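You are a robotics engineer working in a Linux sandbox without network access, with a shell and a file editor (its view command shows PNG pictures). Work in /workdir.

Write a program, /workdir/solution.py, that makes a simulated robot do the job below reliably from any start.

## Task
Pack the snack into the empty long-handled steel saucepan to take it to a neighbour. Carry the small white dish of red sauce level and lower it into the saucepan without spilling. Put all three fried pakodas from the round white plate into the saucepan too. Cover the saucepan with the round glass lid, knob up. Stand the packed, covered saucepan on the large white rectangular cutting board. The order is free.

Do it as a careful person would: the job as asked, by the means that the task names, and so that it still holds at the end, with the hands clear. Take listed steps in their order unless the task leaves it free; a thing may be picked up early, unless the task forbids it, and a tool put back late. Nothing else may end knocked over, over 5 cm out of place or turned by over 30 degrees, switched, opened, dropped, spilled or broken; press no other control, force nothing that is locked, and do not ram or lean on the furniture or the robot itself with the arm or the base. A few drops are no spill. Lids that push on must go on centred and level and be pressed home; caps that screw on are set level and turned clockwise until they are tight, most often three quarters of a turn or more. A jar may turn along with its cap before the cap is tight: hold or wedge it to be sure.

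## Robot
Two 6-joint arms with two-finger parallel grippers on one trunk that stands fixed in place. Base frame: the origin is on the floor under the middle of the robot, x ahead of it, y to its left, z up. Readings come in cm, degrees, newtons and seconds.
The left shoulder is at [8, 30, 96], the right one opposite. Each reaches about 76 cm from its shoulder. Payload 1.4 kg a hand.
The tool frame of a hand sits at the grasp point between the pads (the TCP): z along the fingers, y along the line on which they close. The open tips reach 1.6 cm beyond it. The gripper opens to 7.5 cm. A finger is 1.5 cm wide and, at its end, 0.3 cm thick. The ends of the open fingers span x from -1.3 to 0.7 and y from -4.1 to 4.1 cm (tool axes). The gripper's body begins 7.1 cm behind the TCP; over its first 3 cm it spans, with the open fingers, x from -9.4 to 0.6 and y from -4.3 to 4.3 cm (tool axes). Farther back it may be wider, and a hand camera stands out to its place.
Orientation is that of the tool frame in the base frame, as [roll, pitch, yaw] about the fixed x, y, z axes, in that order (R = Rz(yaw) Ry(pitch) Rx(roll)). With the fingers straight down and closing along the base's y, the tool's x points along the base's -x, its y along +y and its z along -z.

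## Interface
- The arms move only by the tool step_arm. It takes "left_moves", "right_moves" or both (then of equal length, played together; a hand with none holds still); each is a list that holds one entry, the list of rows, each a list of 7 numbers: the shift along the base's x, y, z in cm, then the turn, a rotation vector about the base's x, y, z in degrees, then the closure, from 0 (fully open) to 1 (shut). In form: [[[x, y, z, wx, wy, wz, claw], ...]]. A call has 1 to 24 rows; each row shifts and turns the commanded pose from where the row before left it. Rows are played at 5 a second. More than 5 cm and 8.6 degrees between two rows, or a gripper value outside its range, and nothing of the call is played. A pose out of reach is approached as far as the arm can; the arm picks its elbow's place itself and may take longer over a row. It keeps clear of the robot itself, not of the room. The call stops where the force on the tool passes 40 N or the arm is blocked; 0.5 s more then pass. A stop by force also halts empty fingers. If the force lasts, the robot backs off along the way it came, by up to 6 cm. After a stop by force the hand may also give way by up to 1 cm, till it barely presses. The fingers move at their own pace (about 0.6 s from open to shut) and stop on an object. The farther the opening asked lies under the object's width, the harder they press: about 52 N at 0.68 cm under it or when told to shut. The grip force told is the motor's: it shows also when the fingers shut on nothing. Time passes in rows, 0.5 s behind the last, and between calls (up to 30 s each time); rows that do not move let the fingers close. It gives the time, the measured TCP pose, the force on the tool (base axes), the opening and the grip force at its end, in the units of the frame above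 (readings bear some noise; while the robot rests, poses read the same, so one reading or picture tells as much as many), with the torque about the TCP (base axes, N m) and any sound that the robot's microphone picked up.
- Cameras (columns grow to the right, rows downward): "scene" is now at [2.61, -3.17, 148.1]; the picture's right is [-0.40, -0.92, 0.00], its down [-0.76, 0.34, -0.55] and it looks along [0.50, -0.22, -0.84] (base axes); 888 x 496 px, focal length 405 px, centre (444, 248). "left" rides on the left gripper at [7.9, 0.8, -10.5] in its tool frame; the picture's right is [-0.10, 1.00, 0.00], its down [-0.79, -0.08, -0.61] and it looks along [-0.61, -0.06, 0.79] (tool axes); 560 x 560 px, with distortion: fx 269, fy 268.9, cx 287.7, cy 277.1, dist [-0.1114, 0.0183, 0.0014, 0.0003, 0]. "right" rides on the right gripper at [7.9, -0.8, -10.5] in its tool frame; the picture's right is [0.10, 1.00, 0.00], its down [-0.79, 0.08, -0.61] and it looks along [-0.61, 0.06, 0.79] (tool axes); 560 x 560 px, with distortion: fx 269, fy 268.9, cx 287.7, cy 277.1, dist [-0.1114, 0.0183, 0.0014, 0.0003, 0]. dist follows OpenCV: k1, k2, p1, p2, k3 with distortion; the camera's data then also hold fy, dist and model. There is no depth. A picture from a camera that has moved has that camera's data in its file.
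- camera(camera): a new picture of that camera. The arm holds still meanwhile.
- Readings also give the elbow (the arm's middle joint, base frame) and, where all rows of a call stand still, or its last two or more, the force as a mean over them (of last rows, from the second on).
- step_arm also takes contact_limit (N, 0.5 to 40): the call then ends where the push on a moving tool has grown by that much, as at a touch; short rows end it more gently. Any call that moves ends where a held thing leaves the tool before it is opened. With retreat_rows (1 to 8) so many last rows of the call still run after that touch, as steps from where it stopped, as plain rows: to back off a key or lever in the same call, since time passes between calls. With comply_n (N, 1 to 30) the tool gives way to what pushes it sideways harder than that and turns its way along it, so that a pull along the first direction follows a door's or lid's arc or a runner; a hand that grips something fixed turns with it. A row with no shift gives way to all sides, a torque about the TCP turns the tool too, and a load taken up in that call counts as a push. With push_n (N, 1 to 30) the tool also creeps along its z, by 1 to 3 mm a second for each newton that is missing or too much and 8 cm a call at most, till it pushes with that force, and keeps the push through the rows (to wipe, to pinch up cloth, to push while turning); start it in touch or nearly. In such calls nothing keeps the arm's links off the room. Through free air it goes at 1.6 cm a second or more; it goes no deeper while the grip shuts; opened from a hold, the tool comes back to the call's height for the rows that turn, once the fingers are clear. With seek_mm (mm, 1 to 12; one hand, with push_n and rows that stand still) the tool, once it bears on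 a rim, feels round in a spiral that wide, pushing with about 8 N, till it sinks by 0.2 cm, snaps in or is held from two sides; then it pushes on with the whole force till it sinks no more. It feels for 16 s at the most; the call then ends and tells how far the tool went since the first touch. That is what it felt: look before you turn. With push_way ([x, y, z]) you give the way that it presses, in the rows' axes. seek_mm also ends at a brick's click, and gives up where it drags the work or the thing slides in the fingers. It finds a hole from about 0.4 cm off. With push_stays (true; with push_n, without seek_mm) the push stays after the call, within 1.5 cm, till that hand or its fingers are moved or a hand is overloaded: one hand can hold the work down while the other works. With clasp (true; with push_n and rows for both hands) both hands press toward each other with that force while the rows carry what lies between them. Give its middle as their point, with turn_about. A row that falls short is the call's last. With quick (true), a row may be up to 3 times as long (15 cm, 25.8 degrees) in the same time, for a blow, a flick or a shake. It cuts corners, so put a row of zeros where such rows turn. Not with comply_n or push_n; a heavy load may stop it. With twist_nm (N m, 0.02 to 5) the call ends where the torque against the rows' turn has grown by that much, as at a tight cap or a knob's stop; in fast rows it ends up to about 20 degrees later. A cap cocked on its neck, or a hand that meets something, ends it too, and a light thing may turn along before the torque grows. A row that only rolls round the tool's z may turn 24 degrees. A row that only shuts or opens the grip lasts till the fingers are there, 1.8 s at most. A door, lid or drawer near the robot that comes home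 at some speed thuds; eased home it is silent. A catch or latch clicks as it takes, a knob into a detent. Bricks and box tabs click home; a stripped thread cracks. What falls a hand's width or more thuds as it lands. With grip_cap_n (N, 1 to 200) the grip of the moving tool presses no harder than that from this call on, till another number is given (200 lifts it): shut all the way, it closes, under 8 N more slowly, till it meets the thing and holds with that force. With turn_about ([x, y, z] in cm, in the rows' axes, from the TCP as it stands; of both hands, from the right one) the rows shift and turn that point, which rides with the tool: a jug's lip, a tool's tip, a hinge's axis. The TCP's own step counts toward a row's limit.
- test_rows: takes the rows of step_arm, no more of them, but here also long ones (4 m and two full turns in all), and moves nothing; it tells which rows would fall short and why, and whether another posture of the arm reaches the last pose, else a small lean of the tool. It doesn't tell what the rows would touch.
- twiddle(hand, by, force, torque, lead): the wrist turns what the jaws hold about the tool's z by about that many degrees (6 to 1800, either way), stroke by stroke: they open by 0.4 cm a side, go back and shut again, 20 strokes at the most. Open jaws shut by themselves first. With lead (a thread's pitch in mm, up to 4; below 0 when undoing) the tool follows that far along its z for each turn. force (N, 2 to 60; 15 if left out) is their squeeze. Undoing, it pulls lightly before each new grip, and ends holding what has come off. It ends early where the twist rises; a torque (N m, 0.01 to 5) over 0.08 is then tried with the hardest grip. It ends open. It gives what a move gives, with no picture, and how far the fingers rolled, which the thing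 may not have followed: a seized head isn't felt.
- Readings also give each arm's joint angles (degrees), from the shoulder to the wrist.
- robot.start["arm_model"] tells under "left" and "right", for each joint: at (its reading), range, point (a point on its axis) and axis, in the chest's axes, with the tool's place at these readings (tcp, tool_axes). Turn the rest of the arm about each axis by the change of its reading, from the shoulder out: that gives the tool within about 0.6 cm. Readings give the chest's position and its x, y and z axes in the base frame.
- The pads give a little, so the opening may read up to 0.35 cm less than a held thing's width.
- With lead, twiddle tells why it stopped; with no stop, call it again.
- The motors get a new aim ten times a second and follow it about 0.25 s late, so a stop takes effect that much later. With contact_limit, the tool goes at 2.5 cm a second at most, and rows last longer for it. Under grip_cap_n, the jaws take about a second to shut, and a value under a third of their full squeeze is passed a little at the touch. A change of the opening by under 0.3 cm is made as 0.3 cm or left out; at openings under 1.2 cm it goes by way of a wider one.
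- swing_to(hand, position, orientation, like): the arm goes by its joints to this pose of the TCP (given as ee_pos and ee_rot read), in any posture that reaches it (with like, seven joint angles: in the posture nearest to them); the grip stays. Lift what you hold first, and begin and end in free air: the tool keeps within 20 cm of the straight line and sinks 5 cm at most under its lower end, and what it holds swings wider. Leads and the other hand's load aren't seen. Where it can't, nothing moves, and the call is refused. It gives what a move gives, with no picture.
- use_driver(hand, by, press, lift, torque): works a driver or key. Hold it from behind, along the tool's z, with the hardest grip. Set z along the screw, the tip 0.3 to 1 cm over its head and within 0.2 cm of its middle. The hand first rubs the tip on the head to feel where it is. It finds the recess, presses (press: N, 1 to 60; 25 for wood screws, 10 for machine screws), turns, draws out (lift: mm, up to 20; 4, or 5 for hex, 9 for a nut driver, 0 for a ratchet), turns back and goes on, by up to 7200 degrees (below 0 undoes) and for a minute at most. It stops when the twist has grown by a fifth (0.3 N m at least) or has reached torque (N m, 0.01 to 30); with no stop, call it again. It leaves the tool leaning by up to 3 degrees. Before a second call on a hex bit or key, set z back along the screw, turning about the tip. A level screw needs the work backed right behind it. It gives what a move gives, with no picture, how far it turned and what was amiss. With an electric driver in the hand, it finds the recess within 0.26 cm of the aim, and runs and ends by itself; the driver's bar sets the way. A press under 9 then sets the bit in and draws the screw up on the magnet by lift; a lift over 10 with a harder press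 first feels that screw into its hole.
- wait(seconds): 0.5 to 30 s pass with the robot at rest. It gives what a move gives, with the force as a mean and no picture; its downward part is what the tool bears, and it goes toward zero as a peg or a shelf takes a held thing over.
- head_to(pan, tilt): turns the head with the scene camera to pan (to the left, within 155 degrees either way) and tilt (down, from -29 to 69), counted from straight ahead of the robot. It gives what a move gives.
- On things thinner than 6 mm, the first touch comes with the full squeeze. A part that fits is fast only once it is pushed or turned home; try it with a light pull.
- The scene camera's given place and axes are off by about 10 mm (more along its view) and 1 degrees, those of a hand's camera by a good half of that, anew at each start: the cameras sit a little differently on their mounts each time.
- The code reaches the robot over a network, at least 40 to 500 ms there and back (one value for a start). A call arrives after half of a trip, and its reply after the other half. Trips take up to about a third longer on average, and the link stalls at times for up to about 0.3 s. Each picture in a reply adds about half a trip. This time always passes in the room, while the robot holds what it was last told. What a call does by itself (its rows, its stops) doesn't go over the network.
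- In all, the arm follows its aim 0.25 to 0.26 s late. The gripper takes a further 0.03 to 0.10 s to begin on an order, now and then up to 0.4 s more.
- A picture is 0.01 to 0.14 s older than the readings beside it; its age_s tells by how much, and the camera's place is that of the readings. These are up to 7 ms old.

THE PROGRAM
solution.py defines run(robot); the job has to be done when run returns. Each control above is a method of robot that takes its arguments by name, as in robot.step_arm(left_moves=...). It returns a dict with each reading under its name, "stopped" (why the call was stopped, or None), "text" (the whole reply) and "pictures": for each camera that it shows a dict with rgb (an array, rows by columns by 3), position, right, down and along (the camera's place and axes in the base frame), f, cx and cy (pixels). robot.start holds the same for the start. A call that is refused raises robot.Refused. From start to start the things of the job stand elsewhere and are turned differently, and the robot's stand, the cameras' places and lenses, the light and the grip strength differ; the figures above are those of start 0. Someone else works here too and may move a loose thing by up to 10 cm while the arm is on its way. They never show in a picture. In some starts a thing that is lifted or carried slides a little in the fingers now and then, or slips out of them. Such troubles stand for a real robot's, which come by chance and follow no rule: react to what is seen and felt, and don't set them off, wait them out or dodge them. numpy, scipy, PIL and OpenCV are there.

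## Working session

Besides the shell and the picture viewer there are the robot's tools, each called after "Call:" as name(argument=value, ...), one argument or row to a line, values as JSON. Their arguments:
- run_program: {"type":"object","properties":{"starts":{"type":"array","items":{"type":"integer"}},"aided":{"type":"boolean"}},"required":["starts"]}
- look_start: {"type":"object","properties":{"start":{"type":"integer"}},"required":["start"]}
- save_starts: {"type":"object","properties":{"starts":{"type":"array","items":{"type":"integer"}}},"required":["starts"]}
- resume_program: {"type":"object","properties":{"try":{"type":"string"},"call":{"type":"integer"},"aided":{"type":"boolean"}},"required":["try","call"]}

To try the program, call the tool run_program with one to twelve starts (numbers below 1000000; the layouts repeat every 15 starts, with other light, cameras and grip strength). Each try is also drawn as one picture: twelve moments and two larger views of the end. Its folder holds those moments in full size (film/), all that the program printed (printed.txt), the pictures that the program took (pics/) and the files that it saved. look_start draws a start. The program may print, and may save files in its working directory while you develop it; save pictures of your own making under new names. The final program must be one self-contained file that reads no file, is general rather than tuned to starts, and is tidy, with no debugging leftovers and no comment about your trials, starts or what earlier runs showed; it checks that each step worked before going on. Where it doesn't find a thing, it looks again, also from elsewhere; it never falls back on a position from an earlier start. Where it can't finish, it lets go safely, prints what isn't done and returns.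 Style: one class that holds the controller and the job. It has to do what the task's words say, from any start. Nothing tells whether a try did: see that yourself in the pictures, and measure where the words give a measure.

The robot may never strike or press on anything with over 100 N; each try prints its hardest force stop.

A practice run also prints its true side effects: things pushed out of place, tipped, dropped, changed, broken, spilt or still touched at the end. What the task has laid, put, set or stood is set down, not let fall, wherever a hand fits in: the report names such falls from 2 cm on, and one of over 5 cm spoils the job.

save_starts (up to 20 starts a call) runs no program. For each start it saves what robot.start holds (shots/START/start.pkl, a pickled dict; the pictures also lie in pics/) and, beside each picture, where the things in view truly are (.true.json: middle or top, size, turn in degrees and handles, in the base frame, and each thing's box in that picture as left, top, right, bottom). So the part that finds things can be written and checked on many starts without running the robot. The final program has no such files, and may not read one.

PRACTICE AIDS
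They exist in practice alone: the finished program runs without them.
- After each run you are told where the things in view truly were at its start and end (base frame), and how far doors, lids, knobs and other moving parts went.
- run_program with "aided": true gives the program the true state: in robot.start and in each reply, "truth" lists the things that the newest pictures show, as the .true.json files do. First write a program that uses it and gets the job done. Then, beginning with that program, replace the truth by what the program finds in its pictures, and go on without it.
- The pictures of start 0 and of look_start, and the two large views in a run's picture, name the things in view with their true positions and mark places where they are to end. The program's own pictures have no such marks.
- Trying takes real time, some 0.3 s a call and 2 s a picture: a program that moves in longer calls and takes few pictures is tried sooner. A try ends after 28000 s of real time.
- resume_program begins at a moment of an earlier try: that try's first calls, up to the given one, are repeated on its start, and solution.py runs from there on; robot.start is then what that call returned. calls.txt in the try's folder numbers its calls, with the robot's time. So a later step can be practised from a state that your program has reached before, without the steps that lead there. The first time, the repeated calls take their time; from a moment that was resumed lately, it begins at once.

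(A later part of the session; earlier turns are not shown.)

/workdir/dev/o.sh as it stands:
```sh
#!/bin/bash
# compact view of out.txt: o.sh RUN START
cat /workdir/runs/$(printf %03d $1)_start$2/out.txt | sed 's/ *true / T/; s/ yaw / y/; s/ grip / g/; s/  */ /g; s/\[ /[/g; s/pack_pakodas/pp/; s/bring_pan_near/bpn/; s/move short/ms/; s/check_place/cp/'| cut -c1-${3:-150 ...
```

```bash
cd /workdir; cat dev/p3_move.py dev/p4_look.py
```

```text
    # ------------------------------------------------------------------------ planning

    def obstacles(self, *left_out):
        """All that the hands must keep clear of, but for the named parts."""
        def pakodas(places):
            return [upright(place, PAKODA_RADIUS, place[2] + PAKODA_MIDDLE) for place in places]

        pan, plate, lid, board = (self.rim(name) for name in ("pan", "plate", "lid", "board"))
        deep, wide = self.board_axes()
        things = {
            "counter": [upright(np.zeros(3), 300, self.counter)],
            "robot": [upright(np.array([0, -28, 0]), 12, 150, end=np.array([0, 28, 0]))],
            "clutter": [upright(board + 40 * deep - 90 * wide, 30, self.counter + 8.5, end=board + 40 * deep + 90 * wide)],
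            "board": [upright(board - 15 * wide + part * deep, 5, board[2], end=board + 15 * wide + part * deep)
                      for part in (-8.2, 0, 8.2)],
            "plate": [upright(plate, RIMS["plate"][0], plate[2], hollow=8.0)],
            "dish": [upright(self.rim("dish"), RIMS["dish"][0], self.rim("dish")[2])],
            "lid": [upright(lid, RIMS["lid"][0], lid[2] + 1), upright(lid, 6, lid[2] + 2.4)],
            "knob": [upright(lid, 2, lid[2] + KNOB_OVER_RIM + 0.7)],
            "pan": [upright(pan, RIMS["pan"][0], pan[2], hollow=PAN_INSIDE)],
            "handle": [upright(pan + 10.5 * heading(self.handle), 1.4, pan[2], end=pan + HANDLE_END * heading(self.handle))],
            "floors": [upright(plate, 8.0, self.counter + PLATE_FLOOR - 0.5), upright(pan, 8.0, self.pan_floor - 0.5)],
            "pakoda": pakodas(self.loose[:1]), "others": pakodas(self.loose[1:]), "packed": pakodas(self.packed)}
        return [thing for name, parts in things.items() if name not in left_out for thing in parts]

    def parts(self, name):
        """The obstacles that go along when a thing is carried."""
        if name == "pan":
            return ("pan", "handle", "packed") + ("dish",) * self.in_pan(self.rim("dish"))
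        return ("lid", "knob") if name == "lid" else (name,)

    def spare(self, hand, positions, rots):
        return reach_to_spare(self.arm[hand], self.state[STATE[hand]], positions, rots)

    def rate(self, hand, keys, liking, body, obstacles, wanted, least=0.0, overreach=-1.3):
        """Scores of many paths through key poses: the liking for each, less what it lacks in reach
        and in wanted clearance. One that is out of reach, too tight or not among the better ones
        scores -inf."""
        positions = np.stack([np.broadcast_to(position, (len(liking), 3)) for position, _ in keys], 1)
        rots = np.stack([np.broadcast_to(rot, (len(liking), 3, 3)) for _, rot in keys], 1)

        def strain(spare):
            return np.where(spare > overreach, 1.5 * np.maximum(0.8 - spare, 0) ** 2, np.inf)

        scores = liking - strain(self.spare(hand, positions, rots).min(axis=1))
        for count, steps in ((5000, 1), (400, 5)):
            best = np.argsort(-scores)[:min(count, np.isfinite(scores).sum())]
            scores = np.full(len(liking), -np.inf)
            for first in range(0, len(best), 100):
                part = best[first:first + 100]
                poses = between(positions[part], rots[part], steps)
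                room = clearance(placed(body, *poses), obstacles)
                lack = np.maximum(wanted - room, 0) ** 2
                score = liking[part] - 4 * lack.mean(axis=1) - 4 * lack.max(axis=1)
                score -= strain(self.spare(hand, *poses).min(axis=1))
                scores[part] = np.where(room.min(axis=1) > least, score, -np.inf)
        return scores

    def body(self, hand, gap, spacing=2.0):
        points = hand_points(gap, self.mount[hand], spacing)
        return np.vstack([points, self.held.points]) if self.held else points

    def radial(self, hand, point):
        return bearing(point - self.arm[hand].points[0])

    def distance(self, hand, point):
        return flat(point - self.arm[hand].points[1])

    # ------------------------------------------------------------------------ moving

    def play(self, rows, **options):
        """Play each hand's rows together; tell why they were stopped, if they were."""
        count = max(len(part) for part in rows.values())
        rows = {hand: [[*map(float, row), self.claw[hand]] for row in list(part) + [np.zeros(6)] * (count - len(part))]
                for hand, part in rows.items()}
        for first in range(0, count, 24):
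            moves = {hand + "_moves": [part[first:first + 24]] for hand, part in rows.items()}
            self.reading = self.robot.step_arm(**moves, **options)
            if self.held:
                self.follow_hold(rows.get(self.held.hand, [])[first:first + 24])
            if self.reading["stopped"]:
                break
        return self.reading["stopped"]

    def follow_hold(self, rows):
        """Keep track of the pose commanded to the loaded hand, and notice if the load is gone."""
        held, stopped = self.held, self.reading["stopped"] or ""
        for row in np.array(rows):
            held.aim = held.aim[0] + row[:3], turn(row[3:6] * DEG) @ held.aim[1]
        if stopped:
            held.aim = self.read_pose(held.hand)
        if self.gap(held.hand) < GRIPS[held.name].widths[0] or "left the tool" in stopped:
            self.note_release()
            raise Setback(f"the {held.name} slipped out of the fingers")

    def note_release(self):
        """What was held now lies below where the hand had it."""
        held, self.held = self.held, None
        tcp, tool = self.pose(held.hand)
        place = tcp + tool @ held.middle
        angle = turn_between(held.grasp.rots[0], tool)[2]
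        self.note_move(held.name, held.grasp.middle, place, angle)
        if held.name != "pakoda":
            self.forget(held.name, 0.6)

    def as_read(self, hand, position, rot):
        """The pose that the arm reads when the tool truly is at a pose."""
        arm, offsets = self.arm[hand], self.state[STATE[hand]]
        seed = np.array([arm.axes[0, 2] * self.radial(hand, position), 0.4, 1.2, 0.8, np.pi / 2, 0.0])
        joints, miss = inverse(SimpleNamespace(**{**vars(arm), "at": arm.at - offsets}), position, rot, seed)
        if miss > 1.5:
            raise Setback(f"the {hand} hand can't reach {np.round(position).tolist()}")
        return forward(arm, joints)[:2]

    def rows_through(self, hand, keys, pace):
        """Rows that take the tool straight from pose to pose, easing off at each."""
        poses = [self.read_pose(hand)] + [self.as_read(hand, *key) for key in keys]
        return [row for start, end in zip(poses, poses[1:]) for row in straight_rows(start, end, pace)] + [np.zeros(6)]

    def move(self, hand, position, rot, pace=1.5, within=0.3):
        """Move the tool straight to a pose and correct what the soft joints leave over.
        Gives the distance by which it stays short."""
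        for _ in range(4):
            stopped = self.play({hand: self.rows_through(hand, [(position, rot)], pace)})
            tcp, tool = self.pose(hand)
            if stopped or max(length(position - tcp), 0.2 * length(turn_between(tool, rot)) / DEG) < within:
                break
        return length(position - tcp)

    def withdraw(self, hand):
        """Leave a narrow place by the way on which the hand came in."""
        keys, self.way_out[hand] = self.way_out[hand], ()
        if keys:
            self.play({hand: self.rows_through(hand, keys, 1.2)})

    def travel(self, hand, position, rot):
        """Take the tool to a pose through free air: up and back, across, then out and down."""
        self.withdraw(hand)
        here, now = self.pose(hand)
        level = bool(self.held) and self.held.name != "pakoda"
        rises, backs = [0, 2.5, 5, 8, 11, 14], [0, 3, 7]
        up, back, end_up, end_back, flip = grid(rises, backs, rises, backs, [0] if level else [0, 1])
        first = here + np.outer(up, UP) - np.outer(back, heading(self.radial(hand, here)))
        last = position + np.outer(end_up, UP) - np.outer(end_back, heading(self.radial(hand, position)))
        halfway = turn(turn_between(now, rot) / 2) @ now @ turns("ZYZ", flip * np.pi, 0, 0)
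        middle = (first + last) / 2
        bulge = np.maximum(np.minimum(self.distance(hand, first), self.distance(hand, last)) - 3 - self.distance(hand, middle), 0)
        middle += bulge[:, None] * heading(self.radial(hand, middle))
        keys = [(here, now), (first, now), (middle, halfway), (last, rot), (position, rot)]
        way = length(first - here) + length(last - first) + length(position - last)
        body = self.body(hand, max(self.gap(hand), 7.5 * (1 - self.claw[hand])))
        obstacles = self.obstacles(*self.parts(self.held.name) if self.held else ())
        least = min(clearance(placed(body, here, now), obstacles), 0.2) - 0.2
        liking = -0.04 * way - 3 * flip - 0.1 * (up + end_up) * level - 0.1 * (np.sign(up + back) + np.sign(end_up + end_back))
        scores = self.rate(hand, keys, liking, body, obstacles, 2.5, least, overreach=min(self.spare(hand, here, now), -1) - 0.3)
        best = scores.argmax()
        if np.isinf(scores[best]):
            raise Setback(f"the {hand} hand has no free way")
        keys = [(first[best], now)] + [(middle[best], halfway[best])] * bool(flip[best] or bulge[best])
        keys += [(last[best], rot), (position, rot)]
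        stopped = self.play({hand: self.rows_through(hand, keys, GRIPS[self.held.name].pace if self.held else 4.0)})
        if stopped:
            raise Setback(f"the {hand} hand was stopped on its way: {stopped}")

    def move_both(self, poses):
        return self.play({hand: self.rows_through(hand, [pose], 4.0) for hand, pose in poses.items()})

    def set_gap(self, hand, gap, force=200):
        """Open or close the jaws to a width, pressing no harder than a force."""
        self.claw[hand] = float(np.clip(1 - gap / 7.5, 0, 1))
        self.play({hand: [np.zeros(6)] * 3}, grip_cap_n=force)

    def park_pose(self, hand):
        side = SIDE[hand]
        return np.array([20.0, side * 54.0, self.counter + 19]), leaning(side * 55 * DEG, 30 * DEG)

    def park(self, *hands):
        for hand in hands:
            if length(self.pose(hand)[0] - self.park_pose(hand)[0]) > 5:
                self.travel(hand, *self.park_pose(hand))

    # ------------------------------------------------------------------------ looking round

    def prepare(self):
        """Raise the hands, fit each hand camera's mount against the bright wall, and clear the view."""
        self.move_both({hand: (at_height(self.pose(hand)[0], self.counter + 15), self.pose(hand)[1]) for hand in HANDS})
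        waiting = HANDS
        for azimuth, tilt in ((0, 105), (0, 120), (25, 110), (-15, 95)):
            self.move_both({hand: (np.array([40.0, SIDE[hand] * 32.0, self.counter + 32]),
                                   leaning(SIDE[hand] * azimuth * DEG, tilt * DEG)) for hand in waiting})
            waiting = [hand for hand in waiting if not self.calibrate_mount(hand)]
            if not waiting:
                break
        for gap in (4.5, 2.5, 0.4):
            self.claw = dict.fromkeys(HANDS, 1 - gap / 7.5)
            self.play({hand: [np.zeros(6)] * 3 for hand in HANDS})
            for hand in HANDS:
                self.mount[hand].masks[self.gap(hand)] = gripper_outline(self.picture(hand))[0]
        self.claw = dict.fromkeys(HANDS, 0.0)
        self.move_both({hand: self.park_pose(hand) for hand in HANDS})

    def survey(self):
        """Find everything with the head camera, turning the head where something doesn't show."""
        missing = ["board", "plate", "pan", "dish", "lid"]
        for pan, tilt in ((-8, 52), (-20, 47), (10, 56), (-35, 55)):
            if (pan, tilt) != self.head:
                self.head, self.reading = (pan, tilt), self.robot.head_to(pan=pan, tilt=tilt)
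            view = self.picture("scene")
            for name in list(missing):
                if self.shut_in(name) or self.sight_anywhere(view, name):
                    missing.remove(name)
                    if name == "pan" and not self.shut_in(name):
                        self.handle = self.handle_in([view])
                    if name == "plate":
                        self.loose = self.see_pakodas(view, [], self.pakoda_level(self.rim("plate")), 9.0)
            if not missing:
                return view
        raise Setback("nowhere in view: " + ", ".join(missing))

    def sight_anywhere(self, view, name):
        """Look for a thing near its last place, then all over the counter, then on the saucepan."""
        if self.known(name) and self.sight(view, name) is not None:
            return True
        last = self.base[name]
        for self.base[name] in (0.0, self.base["pan"] + LID_ON_PAN)[:1 + (name == "lid")]:
            if self.sight(view, name, np.array([52.0, -10.0]), 60) is not None:
                return True
        self.base[name] = last
        return False

    def shut_in(self, name):
        """Whether the saucepan's wall or its lid hides a thing from the head."""
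        if name == "dish":
            return self.known(name) and self.in_pan(self.rim(name))
        return name == "pan" and self.base["lid"] >= LID_ON_PAN

    def handle_in(self, views):
        return wrap(sum(handle_scores(view, self.rim("pan")) for view in views).argmax() * DEG)

    def look(self, hand, points, rots):
        """Take a picture from where the hand camera sees points best, with the tool turned much
        like one of the given orientations."""
        mount, middle = self.mount[hand], points.mean(axis=0)
        which, untilt, swing, rise, distance = grid(np.arange(len(rots)), degrees(0, 30, 10), degrees(-20, 20, 20),
                                                    degrees(25, 85, 10), [15, 19, 23, 28, 34])
        rots = turn(untilt[:, None] * heading(bearing(rots[which, :, 2]) + np.pi / 2)) @ rots[which]
        axes = mount.axes @ np.swapaxes(rots, 1, 2)
        eyes = middle + distance[:, None] * (np.outer(np.sin(rise), UP)
                                             - np.cos(rise)[:, None] * heading(bearing(axes[:, 2]) + swing))
        positions = eyes - rots @ mount.position
        liking = (12 * self.in_view(mount.view, eyes, axes, points).mean(axis=1) - 0.06 * distance - 1.5 * untilt
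                  + 2.5 * np.minimum(rise, 55 * DEG) - 0.3 * length(turn_between(self.pose(hand)[1], rots)))
        scores = self.rate(hand, [(positions, rots)], liking, self.body(hand, 7.5), self.obstacles(), 3.0, 1.0)
        if np.isinf(scores.max()):
            raise Setback(f"the {hand} hand has no place to look from")
        self.travel(hand, positions[scores.argmax()], rots[scores.argmax()])
        return self.picture(hand)

    def look_at(self, hand, name, rot=None, roll=0.0):
        """Find a thing with a hand camera, from other sides too if need be; gives the picture."""
        for swing in degrees(0, 50, 25) * [0, 1, -0.5]:
            middle = self.place_of(name)
            facing = leaning(self.radial(hand, middle) + swing, 40 * DEG, roll) if rot is None or swing else rot
            view = self.look(hand, middle + circle(3.0 if name == "pakoda" else RIMS[name][0] + 1.5, 16), facing[None])
            if self.sight_all(view, name) is not None:
                return view
        raise Setback(f"the {name} isn't where it was")

    def calibrate(self):
        """Learn the offsets of each arm's joints from views of the same things in unlike postures."""
        views = []
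        for hand, name in (("left", "plate"), ("right", "lid")):
            for roll in (-60 * DEG, 60 * DEG):
                self.look_at(hand, name, roll=SIDE[hand] * roll)
            views.append(self.look_at(hand, "pan"))
            self.park(hand)
        self.handle = self.handle_in(views + [self.survey()])

    def look_into_pan(self, hand):
        """Find the saucepan and the pakodas in it."""
        floor = at_height(self.rim("pan"), self.pan_floor + PAKODA_MIDDLE)
        points = np.vstack([floor + circle(6.0, 20), floor + circle(3.0, 8), self.rim("pan") + circle(9.5, 10)])
        view = self.look(hand, points, leaning(self.radial(hand, floor), 30 * DEG, degrees(-100, 100, 25)))
        if self.sight(view, "pan") is None or flat(self.rim("pan") - floor) > 2.5:
            raise Setback("the saucepan isn't where it was")
        self.packed = self.see_pakodas(view, self.packed, self.pakoda_level(self.rim("pan")), 6.8)
        return view

    def check_place(self, hand, name):
        """Where a thing is now, by the hand camera or else by the head; None if neither shows it."""
        place = self.find(self.picture(hand), name)
        return self.find(self.picture("scene"), name) if place is None and name != "pakoda" else place
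```

```bash
cd /workdir; cat dev/p5_job.py; cat dev/devtail.py; cat dev/e8.py dev/e9.py dev/ed.py
```

```text
    # ------------------------------------------------------------------------ taking and setting down

    def grasps(self, hand, name):
        """The best grasp of each kind that a hand has of a thing."""
        middle = self.place_of(name)
        radial, swings = self.radial(hand, middle), degrees(-50, 50, 10)
        kinds = len(swings)
        if name == "pakoda":
            tilt, roll, swing = grid(degrees(4, 34, 6), degrees(-100, 100, 20), swings)
            rots = leaning(radial + swing, tilt, roll)
            rise = fingertip_rise(hand_points(GRIPS[name].gap, self.mount[hand], 2.0), rots, 0.1)
            positions = middle - rots @ PAKODA_IN_HAND + np.outer(rise, UP)
            liking = -np.abs(tilt - 10 * DEG) - 2 * np.abs(rots[:, 2, 1]) - 2 * rise
        elif name == "lid":
            tilt, swing = grid(degrees(46, 64, 3), swings)
            rots = leaning(radial + swing, tilt)
            positions, liking = middle + KNOB_OVER_RIM * UP + 0 * rots[:, 0], -np.abs(tilt - 50 * DEG)
        else:
            tilts, liked = (degrees(23, 56, 3), 26 * DEG) if name == "dish" else (degrees(45, 65, 5), 50 * DEG)
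            side, tilt, swing = grid([1, -1], tilts, swings)
            positions, rots = pinch_pose(name, middle, radial + swing, side, tilt)
            liking, kinds = -3 * np.abs(tilt - liked), kinds if name == "dish" else 1
        grip = GRIPS[name]
        scores = self.rate(hand, [(positions + grip.height * UP, rots), (positions, rots)], liking - 0.4 * np.abs(swing),
                           hand_points(grip.gap, self.mount[hand], 1.2), self.obstacles("knob" if name == "lid" else name),
                           0.9 if name == "pakoda" else 1.8).reshape(-1, kinds)
        best = (scores.argmax(axis=1) + kinds * np.arange(len(scores)))[np.isfinite(scores.max(axis=1))]
        if not len(best):
            raise Setback(f"the {hand} hand can't get at the {name}")
        return SimpleNamespace(middle=middle, positions=positions[best], rots=rots[best], scores=scores.ravel()[best])

    def plan_carry(self, hand, name, spots, liking, support, entry=None, grasps=None):
        """The best way to take a thing and set it down level at one of the spots, or None.

        The liking is given for each spot, or for each spot and each of the turns in TURNS.
        """
        grasps = grasps or (self.held.grasp if self.held else self.grasps(hand, name))
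        shapes = np.array([thing_points(name, self.handle + angle) for angle in TURNS])
        room = clearance(spots[:, None, None] + shapes, self.obstacles("counter", "floors", *support, *self.parts(name)))
        liking = np.where(room > 0.1, liking - 2 * np.maximum(GRIPS[name].room - room, 0) ** 2 - 0.1 * np.abs(TURNS), -np.inf)
        spot, angle = np.nonzero(np.isfinite(liking))
        grasp, pair = grid(np.arange(len(grasps.scores)), np.arange(len(spot)))
        spot, angle = spot[pair], angle[pair]
        if not len(spot):
            return None
        positions, rots = carried(grasps.positions[grasp], grasps.rots[grasp], grasps.middle, spots[spot], TURNS[angle])
        keys, tight = [positions + HOVER * UP, positions], name == "dish" and "pan" in support
        if entry is not None:
            keys.insert(0, positions + entry - spots[spot])
        scores = self.rate(hand, [(key, rots) for key in keys], grasps.scores[grasp] + liking[spot, angle],
                           hand_points(GRIPS[name].parting, self.mount[hand], 0.8 if tight else 2.0),
                           self.obstacles(*self.parts(name)), 0.9 if tight else 1.8)
        best = scores.argmax()
        if np.isinf(scores[best]):
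            return None
        return SimpleNamespace(score=scores[best], middle=grasps.middle, position=grasps.positions[grasp[best]],
                               rot=grasps.rots[grasp[best]], spot=spots[spot[best]], turn=TURNS[angle[best]],
                               keys=[(key[best], rots[best]) for key in keys])

    def take(self, hand, name, planner):
        """Look at a thing, grasp it as the planner says and lift it."""
        grip = GRIPS[name]
        self.park(*set(HANDS) - {hand})
        self.claw[hand] = 1 - grip.gap / 7.5
        for attempt in range(4):
            was = self.place_of(name)
            self.look_at(hand, name, needed(planner(), name).rot)
            plan = needed(planner(), name)
            above = plan.position + grip.height * UP, plan.rot
            self.travel(hand, *above)
            self.move(hand, *above, within=0.45)
            place = self.check_place(hand, name)
            if place is None and attempt and flat(plan.middle - was) < 1:
                place = plan.middle
            if place is not None and flat(place - plan.middle) < 1.5:
                break
        else:
            raise Setback(f"the {name} doesn't stay where it is")
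        position = plan.position + place - plan.middle
        self.way_out[hand] = [above]
        if self.move(hand, position, plan.rot, pace=0.9, within=0.25) > 0.9:
            raise Setback(f"the hand met something on its way to the {name}")
        height, aim = self.pose(hand)[0][2], self.read_pose(hand)
        self.set_gap(hand, 0, grip.force)
        if not grip.widths[0] < self.gap(hand) < grip.widths[1]:
            self.set_gap(hand, grip.gap)
            raise Setback(f"the fingers missed the {name}")
        position, self.way_out[hand] = at_height(position, height), ()
        middle = (place - position) @ plan.rot
        self.held = SimpleNamespace(
            hand=hand, name=name, width=self.gap(hand), aim=aim, middle=middle,
            points=middle + thing_points(name, self.handle) @ plan.rot,
            grasp=SimpleNamespace(middle=place, positions=position[None], rots=plan.rot[None], scores=np.zeros(1)))
        self.move(hand, position + HOVER * UP, plan.rot, pace=0.8, within=0.8)

    def set_down(self, planner, target=None):
        """Carry what is held to where the planner says, lower it, let go and rise."""
        hand, name = self.held.hand, self.held.name
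        steady = False
        for _ in range(4):
            plan = needed(planner(), name)
            self.travel(hand, *plan.keys[0])
            self.move(hand, *plan.keys[0], pace=1.0, within=0.4)
            was = self.rim(target or name)
            place = self.check_place(hand, target) if target else was
            if place is None and steady:
                place = was
            if place is None:
                self.travel(hand, *self.over_start())
                if self.sight(self.picture("scene"), target) is None:
                    raise Setback(f"the {target} isn't where it was")
                steady = flat(self.rim(target) - was) < 1
            elif flat(place - was) < 1.5:
                break
        else:
            raise Setback(f"the {target} doesn't stay where it is")
        keys = [(position + place - was, rot) for position, rot in plan.keys]
        for count, key in enumerate(keys[1:]):
            self.way_out[hand] = keys[count::-1]
            short = self.move(hand, *key, pace=1.0) if name == "pakoda" or key is not keys[-1] else self.land(*key)
            if short > 1.2:
                raise Setback(f"the {name} met something on its way down")
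        self.let_go()
        self.withdraw(hand)

    def over_start(self):
        """The pose in which the loaded hand was just after lifting."""
        return self.held.grasp.positions[0] + HOVER * UP, self.held.grasp.rots[0]

    def land(self, position, rot):
        """Lower what is held to a pose and hand its weight over to what lies below, so that the
        soft arm neither presses nor springs back on letting go. Gives how far it stays above."""
        hand = self.held.hand
        self.play({hand: self.rows_through(hand, [(position, rot)], 0.7)})
        goal = self.as_read(hand, position, rot)
        for _ in range(3):
            before = self.read_pose(hand)[0][2]
            eased = at_height(goal[0], before - 0.3), goal[1]
            self.play({hand: straight_rows(self.held.aim, eased, 0.8) + [np.zeros(6)]})
            if before - self.read_pose(hand)[0][2] < 0.4:
                return self.pose(hand)[0][2] - position[2]
            if self.pose(hand)[0][2] < position[2] - 2:
                break
        raise Setback(f"nothing bears the {self.held.name}")

    def let_go(self):
        hand, name = self.held.hand, self.held.name
        self.note_release()
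        self.set_gap(hand, self.gap(hand) + GRIPS[name].parting)

    def resting(self, name, places, base):
        """Where a thing's rim is when it stands at places on a support of this height."""
        places = np.atleast_2d(places)
        return np.c_[places[:, :2], np.full(len(places), self.counter + base + RIMS[name][1])]

    # ------------------------------------------------------------------------ the job

    def bring_pan_near(self):
        """Unless it stands so already, stand the saucepan where the left hand can work deep inside it."""
        def liking(spots, handles):
            away = np.abs(wrap(handles - self.radial("left", spots)[:, None] + 65 * DEG))
            return (-0.5 * np.maximum(self.distance("left", spots) - PACKING_DISTANCE, 0)[:, None] ** 2
                    - 8 * np.maximum(away - 55 * DEG, 0) ** 2)

        def planner():
            pan = self.rim("pan")
            nearest = min(pan[0], self.rim("lid")[0] - 0.5, self.rim("plate")[0] - 1.5)
            spots = np.stack(grid(nearest + np.arange(0, 9, 1.5), np.arange(-15, 25, 1.0)), 1)
            spots = self.resting("pan", spots, 0)
            spots = spots[np.abs(self.distance("left", spots) - PACKING_DISTANCE) < 4]
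            merit = liking(spots, self.handle + TURNS) - 0.03 * flat(spots - pan)[:, None]
            return self.plan_carry("right", "pan", spots, merit, ())

        if liking(self.rim("pan")[None], np.array([self.handle])).item() < -2.5:
            self.take("right", "pan", planner)
            self.set_down(planner)

    def plan_insertion(self, grasps=None):
        """The best way to stand the dish in the saucepan, to one side as the left arm sees it."""
        pan = self.rim("pan")
        radial = self.radial("left", pan)
        angle, radius = grid(degrees(-175, 180, 10), [2.7, 3.1])
        spots = self.resting("dish", pan + radius[:, None] * heading(radial + angle), self.base["pan"] + PAN_FLOOR)
        liking = -2 * np.abs(np.abs(angle) - 85 * DEG) * (len(self.packed) < 3) + 0.6 * (radius - 3)
        entry = pan + (RIMS["dish"][1] + 1.2) * UP - 1.5 * heading(radial)
        return self.plan_carry("left", "dish", spots, liking[:, None], ("pan",), entry, grasps)

    def dish_spot(self):
        """Where in the saucepan the dish stands or is going to stand."""
        if self.in_pan(self.rim("dish")):
            return self.rim("dish")
        side, tilt = grid([1, -1], degrees(23, 29, 3))
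        positions, rots = pinch_pose("dish", np.zeros(3), np.full(len(side), self.radial("left", self.rim("pan"))), side, tilt)
        grasps = SimpleNamespace(middle=np.zeros(3), positions=positions, rots=rots, scores=np.zeros(len(side)))
        return needed(self.plan_insertion(grasps), "dish").spot

    def plan_slot(self):
        """The best way to lay a pakoda in the saucepan. The side away from the dish's spot is
        filled from as near to the left shoulder as the hand gets."""
        pan = self.rim("pan")
        radial = self.radial("left", pan)
        angle, radius = grid(degrees(-135, 135, 7.5), [3.8, 4.5, 5.2])
        slots = self.pakoda_level(pan) + radius[:, None] * heading(radial + angle)
        room = np.min([flat(slots - self.dish_spot()) - 2.5] + [flat(slots - place) for place in self.packed], axis=0)
        room -= 2 * PAKODA_RADIUS
        slot, swing, tilt, roll = grid(np.flatnonzero(room > -0.8), degrees(-80, 80, 20), degrees(4, 36, 8),
                                       degrees(-120, 120, 15))
        if not len(slot):
            return None
        rots = leaning(radial + swing, tilt, roll)
        body = hand_points((self.held.width if self.held else 3.4) + GRIPS["pakoda"].parting, self.mount["left"], 0.8)
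        fall = np.maximum(fingertip_rise(body, rots, 0.2), 0.2)
        positions = slots[slot] + np.outer(fall, UP) - rots @ PAKODA_IN_HAND
        entry = pan + (PAKODA_MIDDLE + 2.0) * UP - 1.5 * heading(radial) - rots @ PAKODA_IN_HAND
        liking = 2 * np.abs(angle[slot]) - 3 * np.maximum(0.6 - room[slot], 0) ** 2 + 0.4 * radius[slot] - fall
        keys = [entry, positions + HOVER * UP, positions]
        obstacles = self.obstacles("pakoda", "packed") + [upright(place, 0.6, place[2] + 0.4) for place in self.packed]
        scores = self.rate("left", [(key, rots) for key in keys], liking, body, obstacles, 0.9)
        best = scores.argmax()
        if np.isinf(scores[best]):
            return None
        return SimpleNamespace(score=scores[best], spot=slots[slot[best]], turn=0.0, keys=[(key[best], rots[best]) for key in keys])

    def pack_pakodas(self):
        def planner():
            grasps = self.grasps("left", "pakoda")
            best = (grasps.scores - 0.8 * length(turn_between(grasps.rots, slot.keys[0][1]))).argmax()
            return SimpleNamespace(middle=grasps.middle, position=grasps.positions[best], rot=grasps.rots[best])

        self.bring_pan_near()
        self.park("right")
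        for _ in range(5):
            self.look_into_pan("left")
            if len(self.packed) >= 3 and not self.loose:
                return
            if not self.loose:
                raise Setback("a pakoda is missing")
            self.loose.sort(key=lambda place: self.distance("left", place))
            slot = needed(self.plan_slot(), "pakoda")
            self.take("left", "pakoda", planner)
            self.set_down(self.plan_slot, "pan")
        raise Setback("the pakodas aren't all in the saucepan")

    def pack_dish(self):
        """Lower the dish into the saucepan. Where the hand can't take it steeply enough for that,
        the dish first goes onto the empty plate, which is nearer."""
        def to_plate():
            spots = self.resting("dish", self.rim("plate"), PLATE_FLOOR)
            return self.plan_carry("left", "dish", spots, np.zeros((1, 1)), ("plate",))

        if not self.in_pan(self.rim("dish")):
            self.bring_pan_near()
            direct = self.plan_insertion()
            if (direct is None or direct.score < -2.5) and flat(self.rim("dish") - self.rim("plate")) > 4:
                self.take("left", "dish", to_plate)
                self.set_down(to_plate, "plate")
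            self.take("left", "dish", self.plan_insertion)
            self.set_down(self.plan_insertion, "pan")
        view = self.look_into_pan("left")
        if self.sight(view, "dish", within=4) is None or not self.in_pan(self.rim("dish")):
            raise Setback("the dish doesn't show in the saucepan")

    def stand_on_board(self):
        def planner():
            deep, wide = self.board_axes()
            back, aside = grid(np.arange(-4.2, 0.1, 0.7), np.arange(-9, 9.1, 1.5))
            spots = self.resting("pan", self.rim("board") + np.outer(back, deep) + np.outer(aside, wide), RIMS["board"][1])
            liking = (-0.6 * np.maximum(10.5 - self.on_board(spots), 0) ** 2
                      - 0.25 * np.maximum(self.distance("right", spots) - 60, 0) ** 2)
            handles = self.handle + TURNS
            under_hand = np.maximum(np.abs(wrap(handles - self.radial("right", spots)[:, None])) - 140 * DEG, 0)
            overhang = np.maximum(4.5 - self.on_board(spots[:, None] + RIMS["pan"][0] * heading(handles)), 0)
            return self.plan_carry("right", "pan", spots, liking[:, None] - 4 * under_hand - 0.3 * overhang ** 2, ("board",))

        if self.on_board(self.rim("pan")) < 8:
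            self.take("right", "pan", planner)
            self.set_down(planner, "board")
        self.look_at("right", "pan")
        if self.on_board(self.rim("pan")) < 8:
            raise Setback("the saucepan doesn't stand on the board")

    def cover(self):
        def planner():
            spots = self.resting("lid", self.rim("pan"), self.base["pan"] + LID_ON_PAN)
            entry = spots[0] + 5 * UP - 1.5 * heading(self.radial("right", spots[0]))
            return self.plan_carry("right", "lid", spots, np.zeros((1, 1)), ("pan", "handle"), entry)

        self.take("right", "lid", planner)
        self.set_down(planner, "pan")
        self.look_at("right", "lid")
        if flat(self.rim("lid") - self.rim("pan")) > 1.2:
            raise Setback("the lid doesn't sit in the middle")

    def put_back(self):
        """Set down what is held where it was taken."""
        if self.held:
            keys = [self.over_start(), (self.held.grasp.positions[0], self.held.grasp.rots[0])]
            self.set_down(lambda: SimpleNamespace(keys=keys))

    def recover(self):
        """Put back what is held, clear the view and look at everything anew."""
        self.put_back()
        self.park(*HANDS)
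        self.survey()

    def do_job(self):
        steps = [self.survey, self.calibrate, self.pack_pakodas, self.pack_dish, self.stand_on_board, self.cover]
        self.prepare()
        setbacks = 0
        while steps and setbacks < 5:
            try:
                if setbacks:
                    self.recover()
                while steps:
                    steps[0]()
                    steps.pop(0)
            except Setback as setback:
                print("Setback:", setback)
                setbacks += 1
        self.put_back()
        self.park(*HANDS)


import pickle,builtins,traceback,time,copy,zlib
np.set_printoptions(precision=2,suppress=True,linewidth=200)
_out=open('out.txt','w')
def print(*a): builtins.print(*a,file=_out,flush=True)
NAMES={'pan':'saucepan','dish':'dip dish','plate':'side plate','lid':'saucepan lid','board':'plastic board','pakoda':'pakoda'}
class Spy:
    def __init__(s,robot):
        s.robot=robot;s.start=robot.start;s.Refused=robot.Refused;s.log=[];s.moves=[];s.wall=[];s.last=robot.start;s.tag='';s.truth={};s.calls=0;s.owner=None;s.note(robot.start)
    def note(s,r):
        fresh={}
        for t in r.get('truth') or []: fresh.setdefault(t['name'],[]).append(t)
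        s.truth.update(fresh);s.fresh=fresh
    def __getattr__(s,name):
        def call(**kw):
            t0=time.time();r=getattr(s.robot,name)(**kw);s.calls+=1;s.note(r);s.wall.append((name,time.time()-t0,r.get('time_s')))
            if name=='camera':
                c=kw['camera'];o=s.owner
                tag='/'.join(f.name for f in traceback.extract_stack()[:-1] if hasattr(SnackPacker,f.name) and f.name not in('picture','do_job','look'))
                tag='/'.join(dict.fromkeys(tag.split('/')))
                s.log.append(dict(tag=tag,call=s.calls,cam=c,pic=r['pictures'][c],read={k:v for k,v in s.last.items() if k not in('pictures','truth')},truth=r.get('truth'),state=o.state.copy(),cov=o.cov.copy(),base=dict(o.base),
                    extra=copy.deepcopy({k:v for k,v in vars(o).items() if k not in('robot','spy','arm','mount','reading','state','cov','base')})))
                print(f'  pic {len(s.log)-1} [{s.calls} {s.last["time_s"]}s] {c} {tag}')
            elif 'time_s' in r:
                s.last=r;s.moves.append(dict(call=s.calls,name=name,kw=kw,read={k:v for k,v in r.items() if k!='pictures'}))
                for l in r['text'].split('\n'):
                    if 'reach' in l or 'sound' in l or 'hear' in l: print('   !',s.calls,l)
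                if r['stopped']: print('   STOP',s.calls,r['stopped'])
            return r
        return call
class Dev(SnackPacker):
    def __init__(s,robot):
        s.spy=Spy(robot);s.spy.owner=s;SnackPacker.__init__(s,s.spy)
    def say(s,h,t=''):
        r=s.reading;print(f'[{s.spy.calls} {r["time_s"]}s]',t,h,s.pose(h)[0],'gap',r[h+'_finger_gap'],'grip',r[h+'_grasp_force'],'F',r.get(h+'_mean force',r[h+'_contact_force']))
    def true(s,n,near=None):
        T=s.spy.truth.get(NAMES[n])
        if not T: return None
        t=min(T,key=lambda t:flat(np.array(t['centre'])-(near if near is not None else 0)));c=np.array(t['centre'])
        if n=='pan': c=c-8.3*heading(t['yaw']*DEG)
        return c,t
    def tell(s,n,est=None,t0=''):
        x=s.true(n,est)
        if x is None: print('     ',t0,n,'est',est);return
        c,t=x;print('     ',t0,n,'true',c,'yaw',t['yaw'],'tilt',t['tilt'],t['foot_top_z'],'' if NAMES[n] in s.spy.fresh else '(old)','' if est is None else f'err {(est-c)[:2]}')
    def sight(s,view,name,*a,**k):
        r=SnackPacker.sight(s,view,name,*a,**k)
        if r is None: s.tell(name,s.rim(name),'NOT SEEN')
        else: s.tell(name,r,'seen')
        return r
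    def see_pakodas(s,view,known,middle,radius):
        r=SnackPacker.see_pakodas(s,view,known,middle,radius)
        print('      pakodas',len(r),*[f'{p} err {(p-s.true("pakoda",p)[0])[:2] if s.true("pakoda",p) else ""}' for p in r])
        return r
    def move(s,h,p,R,**k):
        r=SnackPacker.move(s,h,p,R,**k);s.say(h,f'move short {r:.2f} rot {length(turn_between(s.pose(h)[1],R))/DEG:.1f}')
        if s.held: s.tell(s.held.name,None if s.held.name!='pakoda' else s.pose(h)[0])
        return r
    def set_gap(s,h,*a,**k):
        SnackPacker.set_gap(s,h,*a,**k);s.say(h,f'gap {a}')
    def take(s,h,n,*a,**k):
        print(f'== take {n} {h}');s.before_take(n);SnackPacker.take(s,h,n,*a,**k)
        if n in s.SNAP: s.picture(h)
    SNAP=()
    def before_take(s,n): pass
    def land(s,p,R):
        r=SnackPacker.land(s,p,R);s.say(s.held.hand,f'landed {r:.2f} {(s.pose(s.held.hand)[0]-p)}');s.tell(s.held.name);return r
    def let_go(s):
        n,h=s.held.name,s.held.hand;SnackPacker.let_go(s);s.tell(n,s.pose(h)[0] if n=='pakoda' else s.rim(n),'let go')
    def set_down(s,*a,**k):
        n=s.held.name;print(f'== set_down {n}',a[1:]);return SnackPacker.set_down(s,*a,**k)
    def save(s):
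        for m in s.mount.values(): m.view=SimpleNamespace(**{k:v for k,v in vars(m.view).items() if k not in('fits','fit')})
        pickle.dump(dict(start=s.spy.start,log=s.spy.log,moves=s.spy.moves,wall=s.spy.wall,mount=s.mount,end={k:v for k,v in vars(s).items() if k not in('robot','spy')}),open('log.pkl','wb'))
def run(robot):
    b=Dev(robot);t=time.process_time()
    try: main(b)
    except Exception: print(traceback.format_exc());builtins.print('EXC')
    finally:
        print('END',b.reading['time_s'],'calls',b.spy.calls,'pics',len(b.spy.log),'cpu',time.process_time()-t);b.save()
def main(b):
    b.do_job()
def main(b):
    Dev.SNAP=('pakoda','dish')
    def bt(n):
        if n=='pakoda': GRIPS[n].force=(5,12,30)[min(len(b.packed),2)]
    b.before_take=bt
    b.do_job()
def sub(f,a,b,n=1):
    s=open(f).read();assert s.count(a)>=1,(f,a);assert n==0 or s.count(a)==n,(f,a,s.count(a));open(f,'w').write(s.replace(a,b))
def block(f,start,end,new):
    s=open(f).read();i=s.index(start);j=s.index(end,i) if end else len(s);open(f,'w').write(s[:i]+new+s[j:])
G,P,C,M,L,J='p1a_geom.py','p1c_pics.py','p2_core.py','p3_move.py','p4_look.py','p5_job.py'
```

```bash
cd /workdir; ls -la --time-style=full-iso runs/012_start*/out.txt; dev/o.sh 12 1; dev/o.sh 12 2 | tail -5; for s in 0 5 8 9 13 14; do echo "== $s"; dev/o.sh 12 $s | grep -n -i -E "setback|STOP|!|END|Error"; done
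```

```text
-rw-r--r-- 1 agent agent 20965 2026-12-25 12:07:03.569084646 +0000 runs/012_start0/out.txt
-rw-r--r-- 1 agent agent  1177 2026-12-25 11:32:46.737104641 +0000 runs/012_start1/out.txt
-rw-r--r-- 1 agent agent 20704 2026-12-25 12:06:21.221085058 +0000 runs/012_start13/out.txt
-rw-r--r-- 1 agent agent 19709 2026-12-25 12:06:08.437085182 +0000 runs/012_start14/out.txt
-rw-r--r-- 1 agent agent  1178 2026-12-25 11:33:07.469104440 +0000 runs/012_start2/out.txt
-rw-r--r-- 1 agent agent 18153 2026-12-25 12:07:27.305084416 +0000 runs/012_start5/out.txt
-rw-r--r-- 1 agent agent 18759 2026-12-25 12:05:49.437085367 +0000 runs/012_start8/out.txt
-rw-r--r-- 1 agent agent 14009 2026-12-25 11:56:49.465090616 +0000 runs/012_start9/out.txt
Traceback (most recent call last):
 File "solution.py", line 1546, in run
 try: main(b)
 ~~~~^^^
 File "solution.py", line 1555, in main
 b.do_job()
 ~~~~~~~~^^
 File "solution.py", line 1455, in do_job
 self.prepare()
 ~~~~~~~~~~~~^^
 File "solution.py", line 1040, in prepare
 self.move_both({hand: (at_height(self.pose(hand)[0], self.counter + 15), self.pose(hand)[1]) for hand in HANDS})
 ~~~~~~~~~~~~~~^^^^^^^^^^^^^^^^^^^^^^^^^^^^^^^^^^^^^^^^^^^^^^^^^^^^^^^^^^^^^^^^^^^^^^^^^^^^^^^^^^^^^^^^^^^^^^^^^^
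 File "solution.py", line 1020, in move_both
 return self.play({hand: self.rows_through(hand, [pose], 4.0) for hand, pose in poses.items()})
 ~~~~~~~~~~~~~~~~~^^^^^^^^^^^^^^^^^^^
 File "solution.py", line 971, in rows_through
 poses = [self.read_pose(hand)] + [self.as_read(hand, *key) for key in keys]
 ~~~~~~~~~~~~^^^^^^^^^^^^
 File "solution.py", line 966, in as_read
 raise Setback(f"the {hand} hand can't reach {np.round(position).tolist()}")
<run_path>.Setback: the left hand can't reach [39.0, 30.0, 102.0]

END 0.0 calls 0 pics 0 cpu 0.01755471799999997
 File "solution.py", line 966, in as_read
 raise Setback(f"the {hand} hand can't reach {np.round(position).tolist()}")
<run_path>.Setback: the left hand can't reach [40.0, 30.0, 102.0]

END 0.0 calls 0 pics 0 cpu 0.022082390000000007
== 0
92: STOP 88 stopped in row 6 (left hand): the held thing left the tool; the commanded pose is now the measured one
93:Setback: the pakoda slipped out of the fingers
113: STOP 103 stopped in row 6 (left hand): the held thing left the tool; the commanded pose is now the measured one
114:Setback: the pakoda slipped out of the fingers
164: STOP 144 stopped in row 11 (left hand): the held thing left the tool; the commanded pose is now the measured one
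165:Setback: the pakoda slipped out of the fingers
260: STOP 232 stopped in row 14 (right hand): the held thing left the tool; the commanded pose is now the measured one
261:Setback: the pan slipped out of the fingers
279: STOP 246 stopped in row 9 (right hand): the held thing left the tool; the commanded pose is now the measured one
280:Setback: the pan slipped out of the fingers
281:END 476.8 calls 247 pics 61 cpu 52.859015011000004
== 5
240:END 473.9 calls 235 pics 56 cpu 46.593119304000005
== 8
66:Setback: the fingers missed the pakoda
213: STOP 200 stopped in row 4 (right hand): the arm was blocked; the commanded pose is now the measured one
250:END 472.3 calls 231 pics 56 cpu 47.257936576000006
== 9
120:Setback: the fingers missed the pakoda
157:Setback: a pakoda is missing
168:Setback: a pakoda is missing
179:Setback: a pakoda is missing
190:Setback: a pakoda is missing
191:END 325.4 calls 146 pics 44 cpu 29.724853176
== 13
66:Setback: the fingers missed the pakoda
117:Setback: the pakoda isn't where it was
266:Setback: the right hand has no free way
268:Setback: the right hand has no free way
270:Setback: the right hand has no free way
292: raise Setback(f"the {hand} hand has no free way")
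293:<run_path>.Setback: the right hand has no free way
295:END 466.8 calls 240 pics 62 cpu 49.020978203999995
== 14
98:Setback: the pakoda isn't where it was
266:END 473.3 calls 238 pics 63 cpu 47.337907525999995
```

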